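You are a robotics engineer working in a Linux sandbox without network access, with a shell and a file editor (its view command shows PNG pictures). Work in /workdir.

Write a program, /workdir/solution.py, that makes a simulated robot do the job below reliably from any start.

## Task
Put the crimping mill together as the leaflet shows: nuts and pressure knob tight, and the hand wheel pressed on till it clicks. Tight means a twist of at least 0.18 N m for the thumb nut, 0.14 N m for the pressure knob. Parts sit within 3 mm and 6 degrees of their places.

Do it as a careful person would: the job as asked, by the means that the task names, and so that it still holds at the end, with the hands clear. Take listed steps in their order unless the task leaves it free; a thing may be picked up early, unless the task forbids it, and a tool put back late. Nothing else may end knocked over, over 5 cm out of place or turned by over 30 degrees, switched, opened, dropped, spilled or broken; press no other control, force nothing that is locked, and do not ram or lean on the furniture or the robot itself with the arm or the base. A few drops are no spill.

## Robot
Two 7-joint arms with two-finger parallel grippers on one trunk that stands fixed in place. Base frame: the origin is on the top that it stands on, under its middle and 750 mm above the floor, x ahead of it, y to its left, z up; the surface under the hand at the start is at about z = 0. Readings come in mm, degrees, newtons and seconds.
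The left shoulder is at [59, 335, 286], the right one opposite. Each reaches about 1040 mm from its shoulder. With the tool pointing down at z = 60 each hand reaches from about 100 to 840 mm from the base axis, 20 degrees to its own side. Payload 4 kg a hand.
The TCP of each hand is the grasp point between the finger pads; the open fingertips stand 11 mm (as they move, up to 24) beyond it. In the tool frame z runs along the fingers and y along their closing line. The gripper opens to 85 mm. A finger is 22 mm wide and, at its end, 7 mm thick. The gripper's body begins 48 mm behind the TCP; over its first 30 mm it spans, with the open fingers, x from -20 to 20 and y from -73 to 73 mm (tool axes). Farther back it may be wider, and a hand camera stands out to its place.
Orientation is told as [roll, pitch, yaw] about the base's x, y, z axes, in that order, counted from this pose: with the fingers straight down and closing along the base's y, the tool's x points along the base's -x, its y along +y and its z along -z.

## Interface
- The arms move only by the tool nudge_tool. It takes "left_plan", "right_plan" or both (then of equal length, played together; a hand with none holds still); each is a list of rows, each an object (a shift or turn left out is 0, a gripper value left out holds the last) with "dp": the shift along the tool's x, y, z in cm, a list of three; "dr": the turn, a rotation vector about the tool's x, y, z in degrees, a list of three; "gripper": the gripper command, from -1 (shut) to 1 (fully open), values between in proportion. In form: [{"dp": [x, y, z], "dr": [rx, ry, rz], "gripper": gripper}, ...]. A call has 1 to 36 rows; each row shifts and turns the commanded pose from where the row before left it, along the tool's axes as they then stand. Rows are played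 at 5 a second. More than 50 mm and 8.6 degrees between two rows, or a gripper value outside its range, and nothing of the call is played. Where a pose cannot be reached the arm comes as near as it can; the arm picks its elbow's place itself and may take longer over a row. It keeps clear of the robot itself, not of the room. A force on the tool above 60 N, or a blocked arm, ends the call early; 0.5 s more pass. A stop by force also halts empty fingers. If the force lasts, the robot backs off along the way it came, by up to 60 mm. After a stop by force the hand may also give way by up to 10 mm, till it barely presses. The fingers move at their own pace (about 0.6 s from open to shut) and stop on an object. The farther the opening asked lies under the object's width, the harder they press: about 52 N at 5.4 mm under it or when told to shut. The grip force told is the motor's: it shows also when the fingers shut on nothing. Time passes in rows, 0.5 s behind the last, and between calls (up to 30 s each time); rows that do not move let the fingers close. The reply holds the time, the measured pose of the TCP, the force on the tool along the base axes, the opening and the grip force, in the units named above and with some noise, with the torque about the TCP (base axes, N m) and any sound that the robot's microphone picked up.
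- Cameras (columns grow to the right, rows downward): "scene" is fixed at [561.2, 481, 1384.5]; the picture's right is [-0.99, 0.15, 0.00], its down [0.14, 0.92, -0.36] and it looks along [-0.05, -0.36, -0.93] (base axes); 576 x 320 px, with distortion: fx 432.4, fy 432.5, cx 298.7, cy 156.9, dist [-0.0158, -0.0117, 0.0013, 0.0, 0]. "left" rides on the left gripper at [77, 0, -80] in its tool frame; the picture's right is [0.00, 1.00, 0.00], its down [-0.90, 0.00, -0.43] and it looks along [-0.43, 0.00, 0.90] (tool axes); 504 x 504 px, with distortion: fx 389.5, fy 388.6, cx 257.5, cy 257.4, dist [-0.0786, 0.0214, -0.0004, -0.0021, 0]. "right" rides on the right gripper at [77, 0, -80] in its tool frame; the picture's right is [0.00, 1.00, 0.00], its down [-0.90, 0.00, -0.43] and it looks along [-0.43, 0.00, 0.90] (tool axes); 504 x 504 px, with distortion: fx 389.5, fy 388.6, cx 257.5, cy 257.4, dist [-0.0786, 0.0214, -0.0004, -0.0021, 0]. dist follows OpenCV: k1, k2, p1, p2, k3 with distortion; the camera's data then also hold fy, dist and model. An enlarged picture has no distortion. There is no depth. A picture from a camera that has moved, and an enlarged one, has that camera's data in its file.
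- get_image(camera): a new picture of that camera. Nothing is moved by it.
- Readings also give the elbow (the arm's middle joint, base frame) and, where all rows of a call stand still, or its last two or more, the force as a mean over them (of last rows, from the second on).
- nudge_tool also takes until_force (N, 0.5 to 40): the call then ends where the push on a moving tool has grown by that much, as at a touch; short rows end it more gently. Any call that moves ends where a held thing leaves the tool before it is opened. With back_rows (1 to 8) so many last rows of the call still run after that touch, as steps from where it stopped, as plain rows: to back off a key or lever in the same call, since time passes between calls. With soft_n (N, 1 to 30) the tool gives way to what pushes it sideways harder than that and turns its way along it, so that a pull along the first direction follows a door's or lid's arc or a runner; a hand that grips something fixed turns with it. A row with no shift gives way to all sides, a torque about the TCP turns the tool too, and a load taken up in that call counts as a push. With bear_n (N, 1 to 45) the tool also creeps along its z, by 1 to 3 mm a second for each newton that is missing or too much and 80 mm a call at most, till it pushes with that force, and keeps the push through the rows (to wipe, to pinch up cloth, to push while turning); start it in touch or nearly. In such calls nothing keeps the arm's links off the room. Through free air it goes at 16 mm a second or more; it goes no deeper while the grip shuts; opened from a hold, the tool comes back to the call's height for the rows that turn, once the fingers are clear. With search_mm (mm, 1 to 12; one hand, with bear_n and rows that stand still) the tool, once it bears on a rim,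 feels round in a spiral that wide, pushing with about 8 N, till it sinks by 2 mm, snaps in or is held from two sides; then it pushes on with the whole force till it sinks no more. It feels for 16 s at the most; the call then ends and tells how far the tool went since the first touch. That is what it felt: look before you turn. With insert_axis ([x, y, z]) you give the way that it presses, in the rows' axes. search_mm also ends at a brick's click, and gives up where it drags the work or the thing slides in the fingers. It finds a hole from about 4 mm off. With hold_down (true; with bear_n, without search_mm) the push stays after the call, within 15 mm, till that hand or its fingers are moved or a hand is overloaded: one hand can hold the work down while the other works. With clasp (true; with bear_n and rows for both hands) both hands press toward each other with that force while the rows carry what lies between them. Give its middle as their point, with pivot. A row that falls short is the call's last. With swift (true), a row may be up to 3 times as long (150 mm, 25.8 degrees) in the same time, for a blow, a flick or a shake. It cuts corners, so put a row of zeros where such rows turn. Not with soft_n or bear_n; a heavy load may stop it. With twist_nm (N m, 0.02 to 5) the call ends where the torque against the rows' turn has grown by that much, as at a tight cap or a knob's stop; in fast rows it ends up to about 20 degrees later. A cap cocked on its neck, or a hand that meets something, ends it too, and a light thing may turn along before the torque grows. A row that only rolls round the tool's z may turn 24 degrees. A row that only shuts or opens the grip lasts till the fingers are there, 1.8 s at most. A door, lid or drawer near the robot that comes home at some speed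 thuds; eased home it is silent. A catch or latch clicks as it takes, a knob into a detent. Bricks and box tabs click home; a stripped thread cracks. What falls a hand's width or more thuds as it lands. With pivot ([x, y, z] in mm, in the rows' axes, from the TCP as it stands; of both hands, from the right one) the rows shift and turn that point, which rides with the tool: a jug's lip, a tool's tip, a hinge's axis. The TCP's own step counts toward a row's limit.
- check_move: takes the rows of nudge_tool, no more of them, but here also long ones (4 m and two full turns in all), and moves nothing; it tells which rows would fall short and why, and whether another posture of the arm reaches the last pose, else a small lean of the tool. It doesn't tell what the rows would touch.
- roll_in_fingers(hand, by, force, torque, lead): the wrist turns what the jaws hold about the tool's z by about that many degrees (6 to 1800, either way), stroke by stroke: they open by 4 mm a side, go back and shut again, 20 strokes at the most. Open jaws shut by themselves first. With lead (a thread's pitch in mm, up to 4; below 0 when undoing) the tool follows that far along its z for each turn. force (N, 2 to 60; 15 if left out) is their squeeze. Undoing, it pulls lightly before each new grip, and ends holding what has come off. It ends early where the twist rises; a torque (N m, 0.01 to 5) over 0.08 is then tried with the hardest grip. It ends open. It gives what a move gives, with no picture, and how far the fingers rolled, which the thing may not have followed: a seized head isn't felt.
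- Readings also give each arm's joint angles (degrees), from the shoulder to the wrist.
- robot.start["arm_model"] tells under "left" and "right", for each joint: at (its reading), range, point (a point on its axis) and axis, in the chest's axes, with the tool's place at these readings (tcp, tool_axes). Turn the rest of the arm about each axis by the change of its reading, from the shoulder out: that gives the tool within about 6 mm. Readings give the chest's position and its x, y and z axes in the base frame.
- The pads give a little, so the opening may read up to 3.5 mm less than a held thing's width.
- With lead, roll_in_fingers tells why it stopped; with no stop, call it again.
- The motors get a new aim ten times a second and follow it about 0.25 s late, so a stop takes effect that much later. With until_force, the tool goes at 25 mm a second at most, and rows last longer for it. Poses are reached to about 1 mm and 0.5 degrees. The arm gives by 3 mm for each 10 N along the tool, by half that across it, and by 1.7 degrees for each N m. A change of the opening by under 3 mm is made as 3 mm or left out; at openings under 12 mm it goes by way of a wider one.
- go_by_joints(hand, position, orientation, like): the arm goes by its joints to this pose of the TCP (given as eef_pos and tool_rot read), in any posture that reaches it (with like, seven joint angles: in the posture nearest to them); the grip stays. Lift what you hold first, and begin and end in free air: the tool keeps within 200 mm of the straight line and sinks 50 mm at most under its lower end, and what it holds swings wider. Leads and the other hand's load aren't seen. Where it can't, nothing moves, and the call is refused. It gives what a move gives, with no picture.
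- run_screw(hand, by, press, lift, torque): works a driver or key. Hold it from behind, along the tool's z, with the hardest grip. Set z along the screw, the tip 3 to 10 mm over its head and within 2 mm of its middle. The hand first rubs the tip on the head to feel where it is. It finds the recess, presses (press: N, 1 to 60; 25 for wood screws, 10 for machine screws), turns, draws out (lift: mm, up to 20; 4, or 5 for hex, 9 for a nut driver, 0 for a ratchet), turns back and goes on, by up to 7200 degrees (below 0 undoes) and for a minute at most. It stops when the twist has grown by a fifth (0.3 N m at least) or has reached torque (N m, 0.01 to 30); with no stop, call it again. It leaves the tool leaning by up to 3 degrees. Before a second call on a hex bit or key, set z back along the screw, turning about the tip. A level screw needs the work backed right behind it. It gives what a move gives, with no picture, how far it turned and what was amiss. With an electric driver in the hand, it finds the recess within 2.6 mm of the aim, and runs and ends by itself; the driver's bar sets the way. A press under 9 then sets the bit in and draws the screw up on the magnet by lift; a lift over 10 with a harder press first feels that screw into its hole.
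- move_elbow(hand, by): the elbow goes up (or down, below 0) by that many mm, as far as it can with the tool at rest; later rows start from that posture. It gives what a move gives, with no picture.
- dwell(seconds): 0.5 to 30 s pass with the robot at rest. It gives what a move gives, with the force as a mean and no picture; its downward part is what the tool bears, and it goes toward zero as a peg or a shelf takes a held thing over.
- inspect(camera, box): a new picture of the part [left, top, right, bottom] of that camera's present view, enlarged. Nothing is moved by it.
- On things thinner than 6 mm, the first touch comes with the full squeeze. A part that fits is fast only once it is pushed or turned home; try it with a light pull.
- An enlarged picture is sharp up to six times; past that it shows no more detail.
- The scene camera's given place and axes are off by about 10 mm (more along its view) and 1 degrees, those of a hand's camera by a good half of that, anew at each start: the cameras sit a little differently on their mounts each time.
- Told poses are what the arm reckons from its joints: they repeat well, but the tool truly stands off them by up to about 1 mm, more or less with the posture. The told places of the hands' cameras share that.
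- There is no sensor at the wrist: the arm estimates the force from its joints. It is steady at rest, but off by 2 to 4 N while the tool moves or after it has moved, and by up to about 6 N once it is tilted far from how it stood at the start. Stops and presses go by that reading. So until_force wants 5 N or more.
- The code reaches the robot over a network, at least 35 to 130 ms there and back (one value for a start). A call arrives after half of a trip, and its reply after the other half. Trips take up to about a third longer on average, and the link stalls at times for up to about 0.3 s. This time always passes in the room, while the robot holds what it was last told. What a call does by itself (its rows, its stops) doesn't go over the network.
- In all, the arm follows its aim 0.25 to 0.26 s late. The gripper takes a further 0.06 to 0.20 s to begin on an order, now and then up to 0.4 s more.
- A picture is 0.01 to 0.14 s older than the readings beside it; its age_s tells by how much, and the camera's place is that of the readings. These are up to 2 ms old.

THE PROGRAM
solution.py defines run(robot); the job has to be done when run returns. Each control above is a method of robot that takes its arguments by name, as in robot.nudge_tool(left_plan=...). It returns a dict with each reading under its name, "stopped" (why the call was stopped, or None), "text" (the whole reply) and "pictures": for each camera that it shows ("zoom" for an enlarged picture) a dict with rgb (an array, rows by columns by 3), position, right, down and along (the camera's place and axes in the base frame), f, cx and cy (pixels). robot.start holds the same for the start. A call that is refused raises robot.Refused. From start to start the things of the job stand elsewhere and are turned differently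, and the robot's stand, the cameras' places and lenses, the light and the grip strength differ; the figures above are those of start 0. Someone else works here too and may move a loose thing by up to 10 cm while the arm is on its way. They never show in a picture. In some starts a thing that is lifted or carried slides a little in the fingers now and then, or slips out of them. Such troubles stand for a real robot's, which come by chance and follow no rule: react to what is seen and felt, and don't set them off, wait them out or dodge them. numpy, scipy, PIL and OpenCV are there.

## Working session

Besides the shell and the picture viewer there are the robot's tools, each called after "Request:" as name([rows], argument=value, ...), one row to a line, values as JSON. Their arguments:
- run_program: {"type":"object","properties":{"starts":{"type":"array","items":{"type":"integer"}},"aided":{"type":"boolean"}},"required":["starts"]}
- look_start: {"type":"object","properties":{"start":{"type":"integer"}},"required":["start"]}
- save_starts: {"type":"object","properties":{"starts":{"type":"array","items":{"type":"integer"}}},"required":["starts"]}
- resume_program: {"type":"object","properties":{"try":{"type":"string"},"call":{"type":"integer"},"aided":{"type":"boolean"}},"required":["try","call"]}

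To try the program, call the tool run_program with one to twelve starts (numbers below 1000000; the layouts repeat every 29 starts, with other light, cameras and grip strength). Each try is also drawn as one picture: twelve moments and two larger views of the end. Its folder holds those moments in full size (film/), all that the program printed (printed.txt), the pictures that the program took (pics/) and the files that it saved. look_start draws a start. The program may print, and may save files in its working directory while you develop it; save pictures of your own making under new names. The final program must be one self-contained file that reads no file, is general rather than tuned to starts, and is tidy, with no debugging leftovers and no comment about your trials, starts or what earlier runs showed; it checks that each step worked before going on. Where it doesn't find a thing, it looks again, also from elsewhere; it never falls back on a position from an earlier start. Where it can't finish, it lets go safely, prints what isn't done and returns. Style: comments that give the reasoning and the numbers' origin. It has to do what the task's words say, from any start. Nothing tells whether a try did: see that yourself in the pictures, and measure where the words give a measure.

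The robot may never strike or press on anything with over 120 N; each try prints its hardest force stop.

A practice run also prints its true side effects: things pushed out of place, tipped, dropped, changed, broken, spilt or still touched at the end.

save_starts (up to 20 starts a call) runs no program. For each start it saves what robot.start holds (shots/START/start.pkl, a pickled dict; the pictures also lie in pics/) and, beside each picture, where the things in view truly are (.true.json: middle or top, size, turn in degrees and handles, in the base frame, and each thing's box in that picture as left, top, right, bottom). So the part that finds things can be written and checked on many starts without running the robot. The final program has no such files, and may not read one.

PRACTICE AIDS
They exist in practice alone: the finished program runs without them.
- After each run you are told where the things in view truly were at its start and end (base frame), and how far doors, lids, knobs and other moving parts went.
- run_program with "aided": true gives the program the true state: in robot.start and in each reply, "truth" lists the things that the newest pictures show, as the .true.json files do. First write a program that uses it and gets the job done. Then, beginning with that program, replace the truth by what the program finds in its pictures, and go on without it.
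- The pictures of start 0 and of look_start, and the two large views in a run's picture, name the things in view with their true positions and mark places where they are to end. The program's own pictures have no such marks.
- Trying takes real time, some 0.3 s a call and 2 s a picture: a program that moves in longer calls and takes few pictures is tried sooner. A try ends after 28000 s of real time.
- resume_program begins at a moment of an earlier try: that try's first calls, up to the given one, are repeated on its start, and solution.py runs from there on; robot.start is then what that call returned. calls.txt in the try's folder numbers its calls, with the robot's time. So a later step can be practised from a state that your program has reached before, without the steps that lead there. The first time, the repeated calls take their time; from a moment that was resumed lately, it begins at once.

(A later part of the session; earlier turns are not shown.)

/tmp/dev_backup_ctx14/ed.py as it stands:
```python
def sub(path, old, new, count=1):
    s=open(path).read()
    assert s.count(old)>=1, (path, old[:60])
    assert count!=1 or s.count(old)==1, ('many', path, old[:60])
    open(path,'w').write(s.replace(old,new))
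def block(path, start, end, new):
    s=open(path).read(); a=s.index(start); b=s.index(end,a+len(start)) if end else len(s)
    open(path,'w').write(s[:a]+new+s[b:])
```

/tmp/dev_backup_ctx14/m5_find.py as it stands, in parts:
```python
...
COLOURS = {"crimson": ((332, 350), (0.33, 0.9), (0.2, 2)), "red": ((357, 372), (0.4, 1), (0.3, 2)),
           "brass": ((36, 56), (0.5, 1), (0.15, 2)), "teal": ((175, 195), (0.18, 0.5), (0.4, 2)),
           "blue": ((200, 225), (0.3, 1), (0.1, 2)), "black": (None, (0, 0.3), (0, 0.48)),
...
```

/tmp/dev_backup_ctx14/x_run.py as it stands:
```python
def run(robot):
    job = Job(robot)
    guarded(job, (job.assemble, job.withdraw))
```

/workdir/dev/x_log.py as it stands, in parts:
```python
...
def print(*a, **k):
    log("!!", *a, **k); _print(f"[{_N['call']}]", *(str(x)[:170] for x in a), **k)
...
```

```bash
cd /workdir/dev && sed -n 1,320p m7_job.py
```

```text
# ---------------------------------------------------------------- the job
HOVER = 5.0     # mm before a part would engage, where it is lined up by sight
SEATED = 2.4    # mm within which a part has to be seen at its seat: the task's 3 less what sight may be off by
EASY = 6.0      # a plan that costs more has a shallow grip or a joint near its end, so a way round is weighed too
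DETOUR = 3.0    # what it costs to set a part down and take it afresh
ASTRIDE = 36    # mm between the fingers as they press on the wheel's face, which leaves each 4.8 mm of it
MISHAP = 1.5    # what it adds to a hand's or a grip's cost that it has gone wrong, so that another is tried


class Job(Room):
    def __init__(self, robot):
        super().__init__(robot)
        self.mishaps = []       # the hand and the tool's pose of each grip that went wrong with the part now due
        self.cranks = []        # the turns of the wheel that leave its crank out of the way of the fingers that press it on

    # -------- planning
    def free_seats(self, kind):
        taken = [thing.seat[:3, 3] for thing in self.fitted() if thing.kind is kind]
        return [seat for seat in kind.seats if all(np.linalg.norm(seat[:3, 3] - place) > 10 for place in taken)]

    def seat_targets(self, kind, frame):
        twins = self.cranks if kind is WHEEL else kind.twins
        return [(frame @ seat @ twin, seat @ twin) for seat in self.free_seats(kind) for twin in twins]

    def spot_targets(self, kind, relief):
        """For each way that a part can rest, its poses at three roomy places, each as the list of its twins.

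        These are sought between the things that stand on the table, since there it is sure to be.
        """
        feet = np.vstack([carry(thing.pose, thing.kind.shape.skin) for thing in (self.frame, self.leaflet, *self.trays)])
        free = np.zeros(Relief.SIZE, np.uint8)
        cv2.fillConvexPoly(free, cv2.convexHull(Relief.cells(feet[feet[:, 2] < 20])[:, ::-1].astype(np.int32)), 1)
        free &= relief.grown[0] < TRAY_FLOOR + 2.5
        room = cv2.distanceTransform(free, cv2.DIST_L2, 3)[::5, ::5]
        places = (5 * np.argwhere(room > kind.radius + 4) + Relief.CORNER).astype(float)
        from_frame = np.linalg.norm(places - self.frame.middle[:2], axis=1)
        worth = np.minimum(room[room > kind.radius + 4], kind.radius + 45) - from_frame / 8
        spots = []
        for place in places[np.argsort(-worth)]:
            if len(spots) < 3 and all(np.linalg.norm(place - spot) > 100 for spot in spots):
                spots.append(place)
        return [[[(shift(*spot, self.floor_at((*spot, 0))) @ turn(EZ, yaw) @ rest @ twin, None) for twin in kind.twins]
                 for spot in spots for yaw in range(0, kind.period(rest), 30)] for rest in kind.rests]

    def grips(self, kind, pose, relief):
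        return [(faces, grip, cost + self.distrust(pose @ grip)) for faces, grip, cost in grips_on(kind, pose, relief)]

    def distrust(self, tool):
        return MISHAP * sum(apart(tool, other)[1] < 25 for _, other in self.mishaps)

    def hand_costs(self, extra=0.0):
        return {hand: extra + MISHAP * sum(hand is other for other, _ in self.mishaps) for hand in self.hands}

    def direct_plan(self, kind, pose, grips, relief):
        hands = {hand: cost + np.linalg.norm(hand.pose[:2, 3] - pose[:2, 3]) / 600 for hand, cost in self.hand_costs().items()}
        return cheapest(plans_for(kind, pose, grips, self.seat_targets(kind, self.frame.pose), hands, relief))

    def sequel_cost(self, kind, pose, spots, relief):
        """What it costs to get a part on from a pose: to its seat, or else a better way up, which counts as not easy."""
        grips, hands = self.grips(kind, pose, relief), self.hand_costs(DETOUR + EASY)
        plan = self.direct_plan(kind, pose, grips, relief)
        if plan:
            return plan.cost
        for rest, alike in zip(kind.rests, spots):
            better = kind.handicap(rest) < kind.handicap(pose) - 2
            plan = better and cheapest(plans_for(kind, pose, grips, sum(alike, []), hands, relief))
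            if plan:
                return plan.cost + kind.handicap(rest)
        return None

    def plan(self, thing):
        """How to bring a part to its seat, or else to a place from where that is easier; None if there is no way."""
        kind, pose, relief = thing.kind, self.grounded(thing.kind, thing.pose), self.relief(thing)
        grips, hands = self.grips(kind, pose, relief), self.hand_costs(DETOUR)
        best = self.direct_plan(kind, pose, grips, relief)
        # What could roll away or topple is set down only if nothing else will do.
        if best and (best.cost < EASY + 4 * thing.set_down or kind.round_about is not None and kind is not NUT):
            return best
        spots, ways = self.spot_targets(kind, relief), []
        for rest, alike in zip(kind.rests, spots):
            plans = filter(None, (cheapest(plans_for(kind, pose, grips, twins, hands, relief)) for twins in alike))
            # Of the handicap, a third at the least has to be paid later, in the tool's tilt or in another detour.
            ways += sorted(((plan.cost + kind.handicap(rest) / 3, plan) for plan in plans), key=lambda way: way[0])[:10]
        for bound, plan in sorted(ways, key=lambda way: way[0]):
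            if best and bound > best.cost:
                break
            sequel, gain = self.sequel_cost(kind, plan.target, spots, relief), kind.handicap(pose) - kind.handicap(plan.target)
            # With no way on from there, the part must at least come to lie a better way up, or once lie more freely.
            if sequel is not None or gain > (2 if thing.set_down else -2):
                plan.cost += (35 + kind.handicap(plan.target) if sequel is None else sequel) + 12 * thing.set_down * (gain < 2)
                best = plan if not best or plan.cost < best.cost else best
        return best

    def holding_pose(self, holder, frame, other_arm):
        """Where a hand holds the mill down, on the yoke's far end, clear of the other arm's points: (cost, pose)."""
        poses = frame @ shift(-55, -15, YOKE_TOP + 3) @ pointing_down(12, 24) @ shift(0, 0, -finger_tip(0))
        along = poses[:, :3, :3].transpose(0, 2, 1) @ frame[:3, 0]
        gaps = np.array([np.linalg.norm(holder.links(pose)[:, None] - other_arm, axis=2).min() for pose in poses])
        # Best with the camera and the lean away from the other hand, and the fingers' wide side along the yoke.
        costs = (holder.strain(poses) + beyond(-gaps, -240, -135) + 0.04 * tilt_of(poses) - 3 * along[:, 2]
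                 + 0.5 * (1 + along[:, 0]) + beyond(np.abs(along[:, 1]), 0.2, 0.7))
        return costs.min(), poses[costs.argmin()]

    def pressing_plan(self, frame, wheel, relief):
        """How to press on the wheel at this pose: (cost, the hand that presses, its pose, the other hand's pose).

        Held by its rim, the wheel slides in the pads from about 30 N, and the click may take more. So the edges of
        both finger tips bear on its face, astride of the crank, and the hand leans out till its wrist can give 40 N.
        """
        face, way = upright(frame[:3, 1], EZ, carry(wheel, 6 * EX)), frame[:3, 0]
        tip = shift(11, 0, finger_tip(ASTRIDE)) @ FINGERS_DOWN
        poses = np.array([face @ turn(EX, aside) @ turn(EY, lean) @ tip @ half
                          for aside in range(-40, 41, 10) for lean in range(20, 61, 8) for half in HALF_TURN])
        lifts = np.array([relief.lift(carry(pose, hand_shape(ASTRIDE).skin), 2) for pose in poses])
        crank = 15 * np.abs(poses[:, :3, 1] @ wheel[:3, 2]) + 4.6       # how far it reaches toward a finger
        common = beyond(lifts, -12, -4) + beyond(crank, 12, ASTRIDE / 2 - 1) + [self.distrust(pose) for pose in poses]
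        options = []
        for hand, extra in self.hand_costs().items():
            costs = (common + extra + np.maximum(hand.strain(poses), hand.strain(shift(25 * way) @ poses))
                     + 20 * beyond(hand.torque(poses, 40 * way), 6, 15))
            for n in np.argsort(costs)[:6]:
                cost, holding = self.holding_pose(self.other(hand), frame, hand.links(poses[n]))
                options.append((costs[n] + cost, hand, poses[n], holding))
        return min(options, key=lambda option: option[0])

    def choose_front(self):
        """The frame is the same from both ends, so the wheel is given the end and the turns that are easiest to fit."""
        wheel, seat, options = self.find(WHEEL)[0], WHEEL.seats[0], []
        for frame in (self.frame.pose @ twin for twin in FRAME.twins):
            mill = [Thing(kind, frame @ seat) for kind in (YOKE, NUT, KNOB) for seat in kind.seats]
            relief = Relief([self.stand, self.leaflet, self.frame, *self.trays, *mill])
            grips = grips_on(WHEEL, wheel.pose, relief)
            pressing = [self.pressing_plan(frame, frame @ seat @ twin, relief)[0] for twin in WHEEL.twins[:12]] * 2
            for twin, cost in zip(WHEEL.twins, pressing):
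                target = frame @ seat @ twin, seat @ twin
                plan = cheapest(plans_for(WHEEL, wheel.pose, grips, [target], self.hand_costs(), relief))
                cranks = [twin for twin, other in zip(WHEEL.twins, pressing) if other <= cost + 1]
                options.append((cost + (plan.cost if plan else 2 * EASY + DETOUR), frame, cranks))
        _, frame, self.cranks = min(options, key=lambda option: option[0])
        self.move_frame(frame)

    # -------- taking
    def find(self, kind):
        if self.missing(kind):
            self.seek(kind)
        return self.loose(kind)

    def close_views(self, thing, plan):
        """Two close views of a part. If there is room, the second is from where the plan's fingers will come down."""
        hand, views = plan.hand if plan else self.hand_for(thing.middle), []
        self.make_way_for(hand)
        for pose in self.poses_over_grip(hand, thing, plan.grip) if plan else [None, None]:
            if pose is None:
                self.go_over(hand, thing.middle, 220, unlike=views and views[0])
            else:
                hand.travel(pose, self.relief())
            views.append(hand.look(thing.middle, 2 * thing.kind.radius + 40))
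        return views

    def poses_over_grip(self, hand, thing, grip):
        """A pose of the tool beside the way down to a grip and one on it; None for one from where the part won't show."""
        ready, relief = shift(0, 0, 45) @ thing.pose @ grip, self.relief()
        # With the tool 60 mm back the camera is right over the part, which gives 25 degrees between the two sights.
        sides = [shift(0, 0, 10) @ ready @ shift(x, y, 0) for x, y in ((-60, 0), (-30, 50), (-30, -50), (50, 0))]
        for pose in (next((pose for pose in sides if np.isfinite(hand.strain(pose))), ready), ready):
            lift = max(0, relief.lift(carry(pose, hand.outline()), 12) + 12)
            pose = shift(0, 0, lift) @ pose
            yield None if lift > 100 or behind_stand(thing.middle, pose[None])[0] else pose

    def examine(self, thing, plan):
        """Takes a part's pose afresh, and returns the plan that suits it then, or None."""
        for _ in range(3):
            score, pose = read_part(self.close_views(thing, plan), thing.kind, thing.middle, self.floor_at(thing.middle),
                                    self.around(thing), [thing.pose])
            if score < SURE - 0.07:
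                if not plan:    # what keeps the fingers off may hide it, too
                    return None
                thing.lost = True
                raise Trouble(f"the {thing.kind.name} isn't seen where it lay")
            # Where sight and floor disagree, the higher one is believed, so that the finger tips touch nothing.
            thing.pose, looked = max(pose, self.grounded(thing.kind, pose), key=lambda pose: pose[2, 3]), plan and plan.hand
            plan = self.plan(thing)
            if (plan and plan.hand) is looked:
                return plan
        raise Trouble(f"no grip is found for the {thing.kind.name}")

    def drag_free(self, thing):
        """Drags a part that can't be gripped to where it has more room, with the shut fingers on its top."""
        relief, points = self.relief(thing), carry(thing.pose, thing.kind.shape.skin)
        tops = points[points[:, 2] > points[:, 2].max() - 1.5]
        places = np.vstack([tops.mean(0), tops[::len(tops) // 12 + 1]])
        tools = np.array([shift(place) @ pointing_down(15, 30) @ shift(0, 0, -finger_tip(0)) for place in places])
        awkward = 0.05 * tilt_of(tools) + np.linalg.norm(places - places[0], axis=1)[:, None] / thing.kind.radius
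        tools, fingers = tools.reshape(-1, 4, 4), hand_shape(0).skin
        costs = np.array([hand.strain(tools) + awkward.ravel() + extra for hand, extra in self.hand_costs().items()])

        def out_of_grasp(step):
            pose = shift(step) @ thing.pose
            grips = np.reshape([pose @ grip for _, grip, _ in grips_on(thing.kind, pose, relief)], (-1, 4, 4))
            return all(np.isinf(hand.strain(grips)).all() for hand in self.hands)

        for step in sorted(roomier_steps(points, relief, self.frame.middle), key=out_of_grasp):
            for h, n in zip(*np.unravel_index(np.argsort(costs, axis=None)[:np.isfinite(costs).sum()], costs.shape)):
                hand, tool = self.hands[h], tools[n]
                if all(relief.lift(carry(shift(share * step) @ tool, fingers), 2) < -1 for share in (0, 1, 0.5)):
                    self.make_way_for(hand)
                    self.mishaps.append((hand, tool))
                    hand.open_to(0)
                    hand.travel(shift(0, 0, 12) @ tool, self.relief())
                    thing.lost = not hand.glide(shift(0, 0, -6) @ tool, 3, until_force=6)
                    if not thing.lost:
                        hand.glide(shift(step) @ hand.aim, 3, bear_n=6)
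                        hand.ease(EZ)
                        thing.pose = shift(step) @ thing.pose
                    hand.glide(shift(0, 0, 30) @ hand.aim, 10)
                    self.lift_clear(hand)
                    return
        thing.lost = True
        raise Trouble(f"the {thing.kind.name} can be neither gripped nor dragged free")

    def way_up(self, thing, tool, opening):
        """Poses from the tool's at a part to one from where the opened hand is free to go any way."""
        out = way_out(thing.kind, thing.pose, tool, opening)
        out = tool if out is None else out
        lift = self.relief().lift(carry(out, hand_shape(round(opening)).skin), 4) + 10
        return [tool, out, raised(out, max(lift, 35))]

    def close_on(self, hand, thing, faces, grip):
        """Grips a part."""
        goal, out, above = self.way_up(thing, thing.pose @ grip, faces.width + APPROACH_SLACK)
        hand.open_to(faces.width + APPROACH_SLACK)
        hand.travel(above, self.relief())
        if hand.follow(steps_between(above, out, 5) + steps_between(out, goal, 5), until_force=8):
            if apart(hand.pose, goal)[0] > 3:
                hand.follow([out] * int(hand.pose[2, 3] < out[2, 3]) + steps_between(out, above, 20))
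                raise Trouble(f"the fingers met something on their way down to the {thing.kind.name}")
            hand.glide(shift(0, 0, TIP_GAP) @ hand.aim)
        hand.open_to(0)
        width = hand.opening
        if not max(faces.width - 4.5, 1) < width < faces.width + 2:
            hand.open_to(max(width, faces.width) + APPROACH_SLACK)
            hand.follow([out] + steps_between(out, above, 20))
            raise Trouble(f"the fingers shut to {width:.1f} mm on the {thing.kind.name}, which is {faces.width} mm wide")
        # The pads centre the part and square it with themselves.
        held = inverse(hand.pose) @ thing.pose
        axes = held @ faces.axes
        held = turned_about(held, swing(axes[:3, 1], np.sign(axes[1, 1]) * EY), axes[:3, 3])
        hand.load, hand.faces = thing, faces
        hand.taken = hand.load_pose = shift(0, -axes[1, 3], 0) @ held

    def take(self, thing, plan):
        """Grips a part and lifts it; one that was left in its seat is drawn out the way that it went in."""
        hand, seat = plan.hand, self.seat_under(thing)
        self.close_on(hand, thing, plan.faces, plan.grip)
        if seat is None:
            hand.glide(raised(hand.aim, 40), 8)
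        elif self.back_out(hand, seat):
            self.let_go(hand)
            raise Trouble(f"the {thing.kind.name} doesn't come free of the mill")

    def match_load(self, hand):
        """New views of the part in the fingers, its Fit in the tool's axes, and whether that means that it has slid."""
        thing, shape = hand.load, hand.load.kind.shape
        views = [hand.look(carry(hand.pose @ hand.load_pose, shape.middle), 2 * shape.radius + 25), hand.look()]
        tool, pads = views[0].tool, inverse(hand.taken)
        pads[:3, 3] = hand.faces.axes[:3, 3]
        others, expected = self.around(thing, tool @ hand.load_pose), tool @ hand.taken
        # The pads leave it free only to slide and turn between them, and it does so only now and then.
        firm = information_about(pads, (0.4, 0.3, 0.6, 0.5, 1.0, 0.5))
        free = information_about(pads, (4.0, 0.3, 5.0, 0.5, 10.0, 0.5))
        best = fit_edges(shape, tool @ hand.load_pose, views, 3, firm, others, expected)
        slides = [*itertools.product((0,), (0, 3, 6), (0, -8, 8, -18, 18)), *itertools.product((-6, -3, 3, 6), (0, 4), (0,))]
        starts = [shift(aside * np.cross(rising(tool), tool[:3, 1]) - down * rising(tool)) @ expected @ pads @ turn(EY, angle)
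                  @ inverse(pads) for aside, down, angle in slides[:None if best.support < 0.85 else 1]]
        other = max((fit_edges(shape, start, views, 3, free, others, expected) for start in starts), key=lambda fit: fit.support)
        slid = other.support > max(best.support + 0.08, 0.45)
        best = other if slid else best
        return views, Fit(inverse(tool) @ best.pose, best.support), slid

    def sight_load(self, hand):
        """Takes afresh how the part sits in the fingers. Returns the views, or None if they don't show the part."""
        views, fit, slid = self.match_load(hand)
        if slid or fit.support < 0.4:
            # Edges behind the part can pass for its own, so it is matched once more against another background.
            here = hand.aim
            hand.glide(shift(0, 0, 14) @ here, 7)
            views, fit, slid = self.match_load(hand)
            hand.glide(here, 7)
        if fit.support < 0.4:
            return None
        hand.load_pose, hand.taken = fit.pose, fit.pose if slid else hand.taken
        return views

    # -------- letting go
    def lift_clear(self, hand):
        """Rises till the fingers have room to open fully."""
        lift = self.relief().lift(carry(hand.aim, hand_shape(85).skin), 4) + 10
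        if lift > 0:
            hand.glide(shift(0, 0, max(lift, 30)) @ hand.aim, 10)
        hand.open_to(85)

    def let_go(self, hand):
        thing, hand.load = hand.load, None
        thing.pose = hand.pose @ hand.load_pose
        opening = max(hand.opening, hand.faces.width + RELEASE_SLACK)
        hand.open_to(opening)
        here, out, above = self.way_up(thing, hand.aim, opening)
        hand.follow(steps_between(here, out, 10) + steps_between(out, above, 10))
        self.lift_clear(hand)

    def set_down(self, hand, target):
        hand.travel(shift(0, 0, 25) @ target @ inverse(hand.load_pose), self.relief())
        self.sight_load(hand)
        goal = target @ inverse(hand.load_pose)
        hand.follow(steps_between(hand.aim, shift(0, 0, 15) @ goal, 8) + steps_between(
            shift(0, 0, 15) @ goal, shift(0, 0, -2) @ goal, 3), until_force=6)
        self.let_go(hand)

    def put_back(self, hand):
        """Sets the load down where it was taken, or at a free place if that was on the frame."""
```

```bash
cd /workdir/dev && sed -n 321,640p m7_job.py; cat m9_run.py; cat build.py
```

```text
        thing = hand.load
        targets = [thing.pose]
        if np.linalg.norm(thing.middle - self.frame.middle) < FRAME.radius:
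            spots = sum(self.spot_targets(thing.kind, self.relief()), [])
            targets = [pose for twins in spots for pose, _ in twins] or targets
        tools = np.array(targets) @ inverse(hand.load_pose)
        self.set_down(hand, targets[np.argmin(hand.strain(tools) + 0.1 * tilt_of(tools))])

    # -------- seating
    def tool_for(self, hand, seat, short):
        """The tool's pose that holds its load so many mm short of the seat."""
        return self.frame.pose @ shift(hand.load.kind.way * short) @ seat @ inverse(hand.load_pose)

    def line_up(self, hand, seat):
        """Brings the load before its seat and corrects by sight, with the load and the frame in the same pictures."""
        kind, near = hand.load.kind, False
        # The frame may have been moved, so it is looked at before the load goes down beside its posts.
        hover = self.tool_for(hand, seat, kind.entry + HOVER + 6)
        rise = STUD_TOP + 10 - carry(hover, hand.outline())[:, 2].min()
        if rise > 25 and apart(hand.pose, hover)[0] > 20 and np.isfinite(hand.strain(shift(0, 0, rise) @ hover)):
            hand.travel(shift(0, 0, rise) @ hover, self.relief())
            if not self.sight_frame([hand.look()]):
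                self.find_frame()
        for _ in range(6):
            if not near:
                hand.travel(self.tool_for(hand, seat, kind.entry + HOVER + 6), self.relief())
            views = self.sight_load(hand)
            if not views:
                raise Trouble(f"the {kind.name} isn't seen in the fingers as it was taken")
            near = self.sight_frame(views)
            if not near:
                self.find_frame()
                continue
            goal = self.tool_for(hand, seat, kind.entry + HOVER)
            distance, angle = apart(hand.pose, goal)
            if distance < 1.2 and angle < 1:
                return
            hand.glide(goal, 8)
        if not near:
            raise Trouble(f"the frame isn't seen beside the {kind.name}")

    def insert(self, hand, seat):
        """Brings the load as far into its seat as it goes freely. Where it catches, it is tried a little aside."""
        kind, way = hand.load.kind, self.frame.pose[:3, :3] @ hand.load.kind.way
        # The pads fix it along their closing line. Between them it may have slid, and toward the camera that hardly shows.
        between_pads = unit(np.cross(kind.way, (seat @ inverse(hand.load_pose))[:3, 1]))
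        steps = between_pads, 0.9 * np.cross(between_pads, kind.way), 2.2 * between_pads
        for aside in [ORIGIN] * 2 + [side * step for step in steps for side in SIDES]:
            self.line_up(hand, seat)
            fingers = carry(self.tool_for(hand, seat, 0), finger_sweep(hand.faces.width, RELEASE_SLACK))
            drop = np.clip(self.relief().lift(fingers) + TIP_GAP, 0, kind.drop)
            before, goal = (self.tool_for(hand, shift(aside) @ seat, short) for short in (kind.entry + 2, drop))
            hand.follow([before] + steps_between(before, goal, 4), until_force=8)
            # A chamfer needs a push to centre the part. The frame slides from 16 N sideways.
            for push in (10, 14, 18) if kind.way[2] else (10,):
                if (hand.pose - goal)[:3, 3] @ way > 1.2 + 1.2 * kind.tight:
                    hand.glide(goal, 2, until_force=push)
            # A part that has slid in the fingers unseen is home a little sooner; sight tells once it is let go.
            short = (hand.pose - goal)[:3, 3] @ way
            if short < max(3.0, 1.2 + 1.2 * kind.tight):
                return
            self.back_out(hand, seat)
        raise Trouble(f"the {kind.name} stops {short:.1f} mm short of its seat")

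    def back_out(self, hand, seat):
        """Draws the load off its seat, too lightly to move the mill; returns why the robot stopped, or None."""
        kind, way = hand.load.kind, self.frame.pose[:3, :3] @ hand.load.kind.way
        out = (carry(hand.aim @ hand.load_pose, kind.middle) - carry(self.frame.pose @ seat, kind.middle)) @ way
        return hand.glide(shift(way * max(kind.entry + HOVER + 6 - out, 5)) @ hand.aim, 5, until_force=12)

    def seat_under(self, thing):
        """The free seat that a part lies in or right before, turned as the part is; None if there is none."""
        kind, targets = thing.kind, self.seat_targets(thing.kind, self.frame.pose)
        for target, seat in sorted(targets, key=lambda entry: apart(entry[0], thing.pose)[1]):
            off = (thing.middle - carry(target, kind.middle)) @ self.frame.pose[:3, :3]
            if -8 < off @ kind.way < kind.entry + 30 and np.linalg.norm(np.cross(off, kind.way)) < 10:
                return seat
        return None

    def sight_seat(self, hand, thing, seat, allowed=SEATED):
        """Whether a part that was let go at its seat sits within the allowed mm of it; its pose is taken afresh."""
        kind, views = thing.kind, []
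        for convincing in (0.8, 0.7, SURE):     # a fair match from one side alone may be that of a wrong pose
            if views:   # posts hide what lies between them, except from the outer side
                outward = unit(self.frame.pose[:3, :2] @ seat[:2, 3])
                self.go_over(hand, carry(self.frame.pose @ seat, kind.middle), 200, -0.8 * outward - EZ, views[-1])
            thing.pose, thing.lost = self.frame.pose @ seat, False
            views += [hand.look(), hand.look(thing.middle, 2 * kind.radius + 25)]
            if not self.sight_frame(views[-2:]):
                self.find_frame()
                views = [hand.look()]
            home, others = self.frame.pose @ seat, self.around(thing)
            starts = [self.frame.pose @ shift(kind.way * short) @ seat for short in np.arange(0, kind.entry + 4, 3)]
            starts += [home @ twin for twin in kind.twins[1:] if kind is WHEEL]     # its crank may have swung round
            starts += [home @ shift(3 * side * EX) for side in SIDES if kind.round_about == 0]      # a roller has end play
            starts += [shift(0, 0, 3) @ home @ turn(axis, side * np.degrees(3 / kind.radius))       # caught at one end
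                       for axis in (EX, EY) for side in SIDES if not kind.thread]
            fits = [fit_edges(kind.shape, start, views, 3, (0.7, 0.7, 1.5, 3, 3, 1.5), others) for start in starts]
            merits = np.array([merit(fit, kind, views, others, whole=False) * (fit.count > 40) for fit in fits])
            # From above a height shows only faintly, so of two that match about as well the lower one is believed.
            best = np.argmax(merits - 0.015 * np.array([min(apart(home, fit.pose)[0], 6) for fit in fits]))
            thing.pose, (distance, angle) = fits[best].pose, apart(home, fits[best].pose)
            if kind.round_about is not None:
                angle = angle_between(home[:3, kind.round_about], thing.pose[:3, kind.round_about])
            if merits[best] > convincing and distance < allowed and angle < 4:
                return True
        thing.lost = merits[best] < SURE - 0.07
        return False

    # -------- threads and the wheel
    def take_along_axis(self, thing, seat):
        """Grips a nut or knob that stands on its thread so that the wrist can turn it; returns the hand."""
        home = self.frame.pose @ seat
        thing.pose = shift(0, 0, np.clip(thing.pose[2, 3] - home[2, 3], 0, thing.kind.tight)) @ home
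        grips, hands = self.grips(thing.kind, thing.pose, self.relief(thing)), self.hand_costs()
        options = [(cost + extra + hand.strain(thing.pose @ grip) + np.linalg.norm(hand.pose[:3, 3] - thing.middle) / 400,
                    hand, faces, grip) for faces, grip, cost in grips for hand, extra in hands.items()
                   if hand.can_screw(thing.pose @ grip)]
        if not options:
            raise Trouble(f"no grip is found that can turn the {thing.kind.name}")
        _, hand, faces, grip = min(options, key=lambda option: option[0])
        self.mishaps.append((hand, thing.pose @ grip))      # if it comes to another round, this grip has gone wrong
        self.make_way_for(hand)
        hand.travel(shift(0, 0, 45) @ thing.pose @ grip, self.relief())
        before = self.frame.pose
        self.sight_frame([hand.look()])
        thing.pose = self.frame.pose @ inverse(before) @ thing.pose
        self.close_on(hand, thing, faces, grip)
        return hand

    def turn_down(self, hand, seat):
        """Turns the nut or knob in the fingers down its thread; returns whether the twist rose to what it is to get."""
        kind, (pitch, twist) = hand.load.kind, hand.load.kind.thread
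        place, lowest = hand.pose[:3, 3], self.tool_for(hand, seat, 0)[2, 3]
        # The first half turn is made in one grip and under a light push, so that the thread takes.
        hand.nudge([{}] * 4 + [{"dr": [0, 0, 20]}] * 8, bear_n=6, twist_nm=twist)
        for turns in np.arange(1.5, kind.tight / pitch + 4):
            stopped = self.link.call("roll_in_fingers", hand=hand.side, by=360, force=15, torque=twist, lead=pitch)["stopped"]
            hand.aim = hand.pose
            if stopped:
                return "rose to the torque" in stopped
            # Each stroke begins where the last one ended, so the tool creeps off the axis unless it is set back.
            hand.glide(upright(hand.aim[:3, 1], -EZ, (*place[:2], max(place[2] - turns * pitch, lowest))), 4, until_force=8)
        return False

    def screw_down(self, thing, seat):
        """Makes a nut or knob tight that stands on its thread. From here on it is never lifted: the mill would come too."""
        hand = next((hand for hand in self.hands if hand.load), None)
        if hand and (not hand.can_screw(hand.pose) or np.linalg.norm(hand.load_pose[:2, 3]) > 1.2):
            self.let_go(hand)
        for _ in range(5):
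            try:
                hand = hand if hand and hand.load else self.take_along_axis(thing, seat)
                try:
                    tight = self.turn_down(hand, seat)
                finally:
                    self.let_go(hand)
                if self.sight_seat(hand, thing, seat, 2.0) and tight:
                    return
            except Trouble as trouble:
                print(f"Trying again: {trouble}.")
            if thing.lost:
                raise Trouble(f"the {thing.kind.name} isn't seen on its thread")
        raise Impasse(f"the {thing.kind.name} doesn't come tight on its seat")

    def hold_down(self, holder, pose, force):
        """Sets the shut fingers on the yoke at this pose, and presses till they feel this force."""
        holder.open_to(6)
        holder.travel(shift(0, 0, 8) @ pose, self.relief())
        holder.glide(shift(0, 0, -6) @ pose, 3, until_force=6)
        for _ in range(12):     # the arm gives by about 0.6 mm for each N
            lacking = force - holder.reading("wrist_force")
            if np.linalg.norm(lacking) < 4 or holder.push(-lacking * min(0.5, 4 / np.linalg.norm(lacking)))["stopped"]:
                break
        if holder.reading("wrist_force")[2] < force[2] / 2:
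            raise Trouble("the mill can't be held down")

    def press_on(self, thing):
        """Presses the wheel till it clicks. The mill slides from 16 N, so the other hand holds it down and against that."""
        cost, hand, pose, holding = self.pressing_plan(self.frame.pose, thing.pose, self.relief(thing))
        if not np.isfinite(cost):
            raise Trouble("no way is found to press on the hand wheel")
        holder, way = self.other(hand), self.frame.pose[:3, 0]
        self.mishaps.append((hand, pose))       # if it comes to another round, this pose has gone wrong
        self.make_way_for(hand)
        hand.open_to(ASTRIDE)
        hand.travel(shift(25 * way) @ pose, self.relief())      # from here the fingers are clear of the crank's 16 mm
        try:
            # A stop at a touch takes the strain off both arms, so the wheel is touched before the mill is held down.
            hand.glide(shift(-4 * way) @ pose, 3, until_force=8)
            self.hold_down(holder, holding, 30 * EZ - 7 * way)
            touch = hand.pose
            for _ in range(14):     # each push adds 3 to 8 N; a push fit takes 45 at most
                slipping = apart(hand.pose, touch)[0] > 5 or holder.reading("wrist_force")[2] < 12
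                if self.link.clicked or slipping or hand.reading("wrist_force") @ way > 47 or hand.push(-4 * way)["stopped"]:
                    break
        finally:
            hand.ease(way)
            hand.glide(shift(25 * way) @ pose, 8)
            holder.ease(unit(30 * EZ - 7 * way))
            holder.glide(shift(0, 0, 50) @ holder.aim, 15)
            holder.go_home(self.relief())
            self.lift_clear(hand)
        if not self.link.clicked:
            raise Trouble("the hand wheel doesn't click")

    def crank_in_the_way(self, thing):
        return thing.kind is WHEEL and not self.link.clicked and np.isinf(
            self.pressing_plan(self.frame.pose, thing.pose, self.relief(thing))[0])

    # -------- the steps
    def found_at_seat(self, kind):
        """A part that was let go or slipped out over its seat may be in it, or stand on its thread: (thing, seat)."""
        for thing in self.loose(kind) + self.lost(kind)[-1:] * bool(self.missing(kind)):
            seat = self.seat_under(thing)
            if seat is not None:
                hand = self.hand_for(thing.middle)
                self.go_over(hand, thing.middle, 200)
                if self.sight_seat(hand, thing, seat, SEATED + kind.tight * 1.8) and not self.crank_in_the_way(thing):
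                    return thing, seat
        return None

    def bring(self, kind):
        """Brings a part into its seat: (thing, seat). On the way it may be set down, to be turned over or come nearer."""
        for _ in range(6):
            thing, plan = min(((thing, self.plan(thing)) for thing in self.find(kind)),
                              key=lambda entry: entry[1].cost if entry[1] else np.inf)
            attempt = plan and (plan.hand, thing.pose @ plan.grip)
            try:
                plan = self.examine(thing, plan)
                if not plan:
                    self.drag_free(thing)
                    continue
                attempt = plan.hand, thing.pose @ plan.grip
                self.take(thing, plan)
                if plan.seat is not None:
                    self.put_in(plan.hand, plan.seat)
                    return thing, plan.seat
                self.set_down(plan.hand, plan.target)
                thing.set_down += 1
            except Trouble:
                self.mishaps += [attempt] if attempt else []
                raise
        raise Trouble(f"the {kind.name} doesn't come to lie so that it can be fitted")

    def put_in(self, hand, seat):
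        thing = hand.load
        self.link.clicked = False
        self.insert(hand, seat)
        if not thing.kind.thread:
            self.let_go(hand)
            if not self.sight_seat(hand, thing, seat, SEATED + thing.kind.tight):
                raise Trouble(f"the {thing.kind.name} isn't seen in its seat")

    def fit(self, kind):
        found = self.found_at_seat(kind)
        if not found and self.missing(kind):
            self.seek(kind)
            found = self.found_at_seat(kind)
        thing, seat = found or self.bring(kind)
        if kind.thread:
            self.screw_down(thing, seat)
        if kind is WHEEL and not self.link.clicked:
            self.press_on(thing)
        thing.seat, thing.pose, self.mishaps = seat, self.frame.pose @ seat, []

    def empty_hands(self):
        for hand in self.hands:
            hand.aim = hand.pose
            if hand.load:
                with contextlib.suppress(Trouble):
                    self.put_back(hand)
            if hand.load:
                self.let_go(hand)
            self.lift_clear(hand)

    def persist(self, step, *arguments):
        """Does a step; after a trouble the hands are emptied, the frame is looked for, and it is begun afresh."""
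        for attempt in range(9):
            try:
                if attempt:
                    self.empty_hands()
                    for hand in self.hands * (attempt > 1):     # a second trouble may come from an arm's posture
                        hand.go_home(self.relief())
                    self.find_frame()
                return step(*arguments)
            except Trouble as trouble:
                if isinstance(trouble, Impasse) or attempt == 8:
                    raise
                print(f"Trying again: {trouble}.")

    def assemble(self):
        self.persist(self.survey)
        self.persist(self.choose_front)
        for kind in PARTS:
            while self.free_seats(kind):
                self.persist(self.fit, kind)

    def withdraw(self):
        self.empty_hands()
        for hand in self.hands:
            hand.go_home(self.relief())


def run(robot):
    job = Job(robot)
    for step in (job.assemble, job.withdraw):
        try:
            step()
        except (Trouble, ArithmeticError, ValueError, cv2.error) as trouble:
            print(f"Stopped: {trouble}.")
    missing = [kind.name for kind in PARTS for _ in job.free_seats(kind)]
    print(f"Not fitted: {', '.join(missing)}." if missing else "The mill is put together.")
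import sys,glob,os
os.chdir('/workdir/dev')
mods=sorted(glob.glob('m[0-8]_*.py'))
tail=sys.argv[1:] or ['m9_run.py']
open('/workdir/solution.py','w').write(''.join(open(m).read() for m in mods+tail).rstrip()+'\n')
```

```bash
cd /workdir/dev && cp -r /workdir/dev /tmp/dev_backup_ctx15 2>/dev/null; cat > _e.py <<'EOF'
from ed import *
sub('m5_find.py', '"teal": ((175, 195)', '"teal": ((162, 195)')
EOF
python3 _e.py && python3 build.py && awk '{ if (length($0)>130) print FILENAME": "FNR": "length($0) }' /workdir/solution.py; wc /workdir/solution.py; python3 - <<'EOF'
import ast,collections
src=open('/workdir/solution.py').read()
t=ast.parse(src)
names=collections.Counter()
for n in ast.walk(t):
    if isinstance(n,ast.Name): names[n.id]+=1
    elif isinstance(n,ast.Attribute): names[n.attr]+=1
for n in ast.walk(t):
    if isinstance(n,(ast.FunctionDef,ast.ClassDef)) and not n.name.startswith('__') and names[n.name]==0: print('unused def',n.name)
    if isinstance(n,(ast.Import,ast.ImportFrom)):
        for a in n.names:
            if names[(a.asname or a.name)]==0: print('unused import',a.name)
for n in t.body:
    if isinstance(n,ast.Assign):
        for x in ast.walk(n.targets[0]):
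            if isinstance(x,ast.Name) and names[x.id]<2: print('unused const',x.id)
# attributes stored but never loaded
st=collections.Counter();ld=collections.Counter()
for n in ast.walk(t):
    if isinstance(n,ast.Attribute):
        (st if isinstance(n.ctx,ast.Store) else ld)[n.attr]+=1
print([a for a in st if not ld[a]])
# unused locals / args
for f in ast.walk(t):
    if isinstance(f,ast.FunctionDef):
        stores={x.id for x in ast.walk(f) if isinstance(x,ast.Name) and isinstance(x.ctx,ast.Store)}|{a.arg for a in f.args.args}
        loads={x.id for x in ast.walk(f) if isinstance(x,ast.Name) and isinstance(x.ctx,ast.Load)}
        u=stores-loads-{'_','self','cls'}
        if u: print(f.name,u)
EOF
python3 build.py x_log.py x_run.py; df -h /workdir | tail -1; du -sh /workdir/runs
```

```text
  2580  17791 141373 /workdir/solution.py
unused def run
[]
include {'mine'}
/dev/vda        252G  6.5G   75G   8% /
4.8G	/workdir/runs
```

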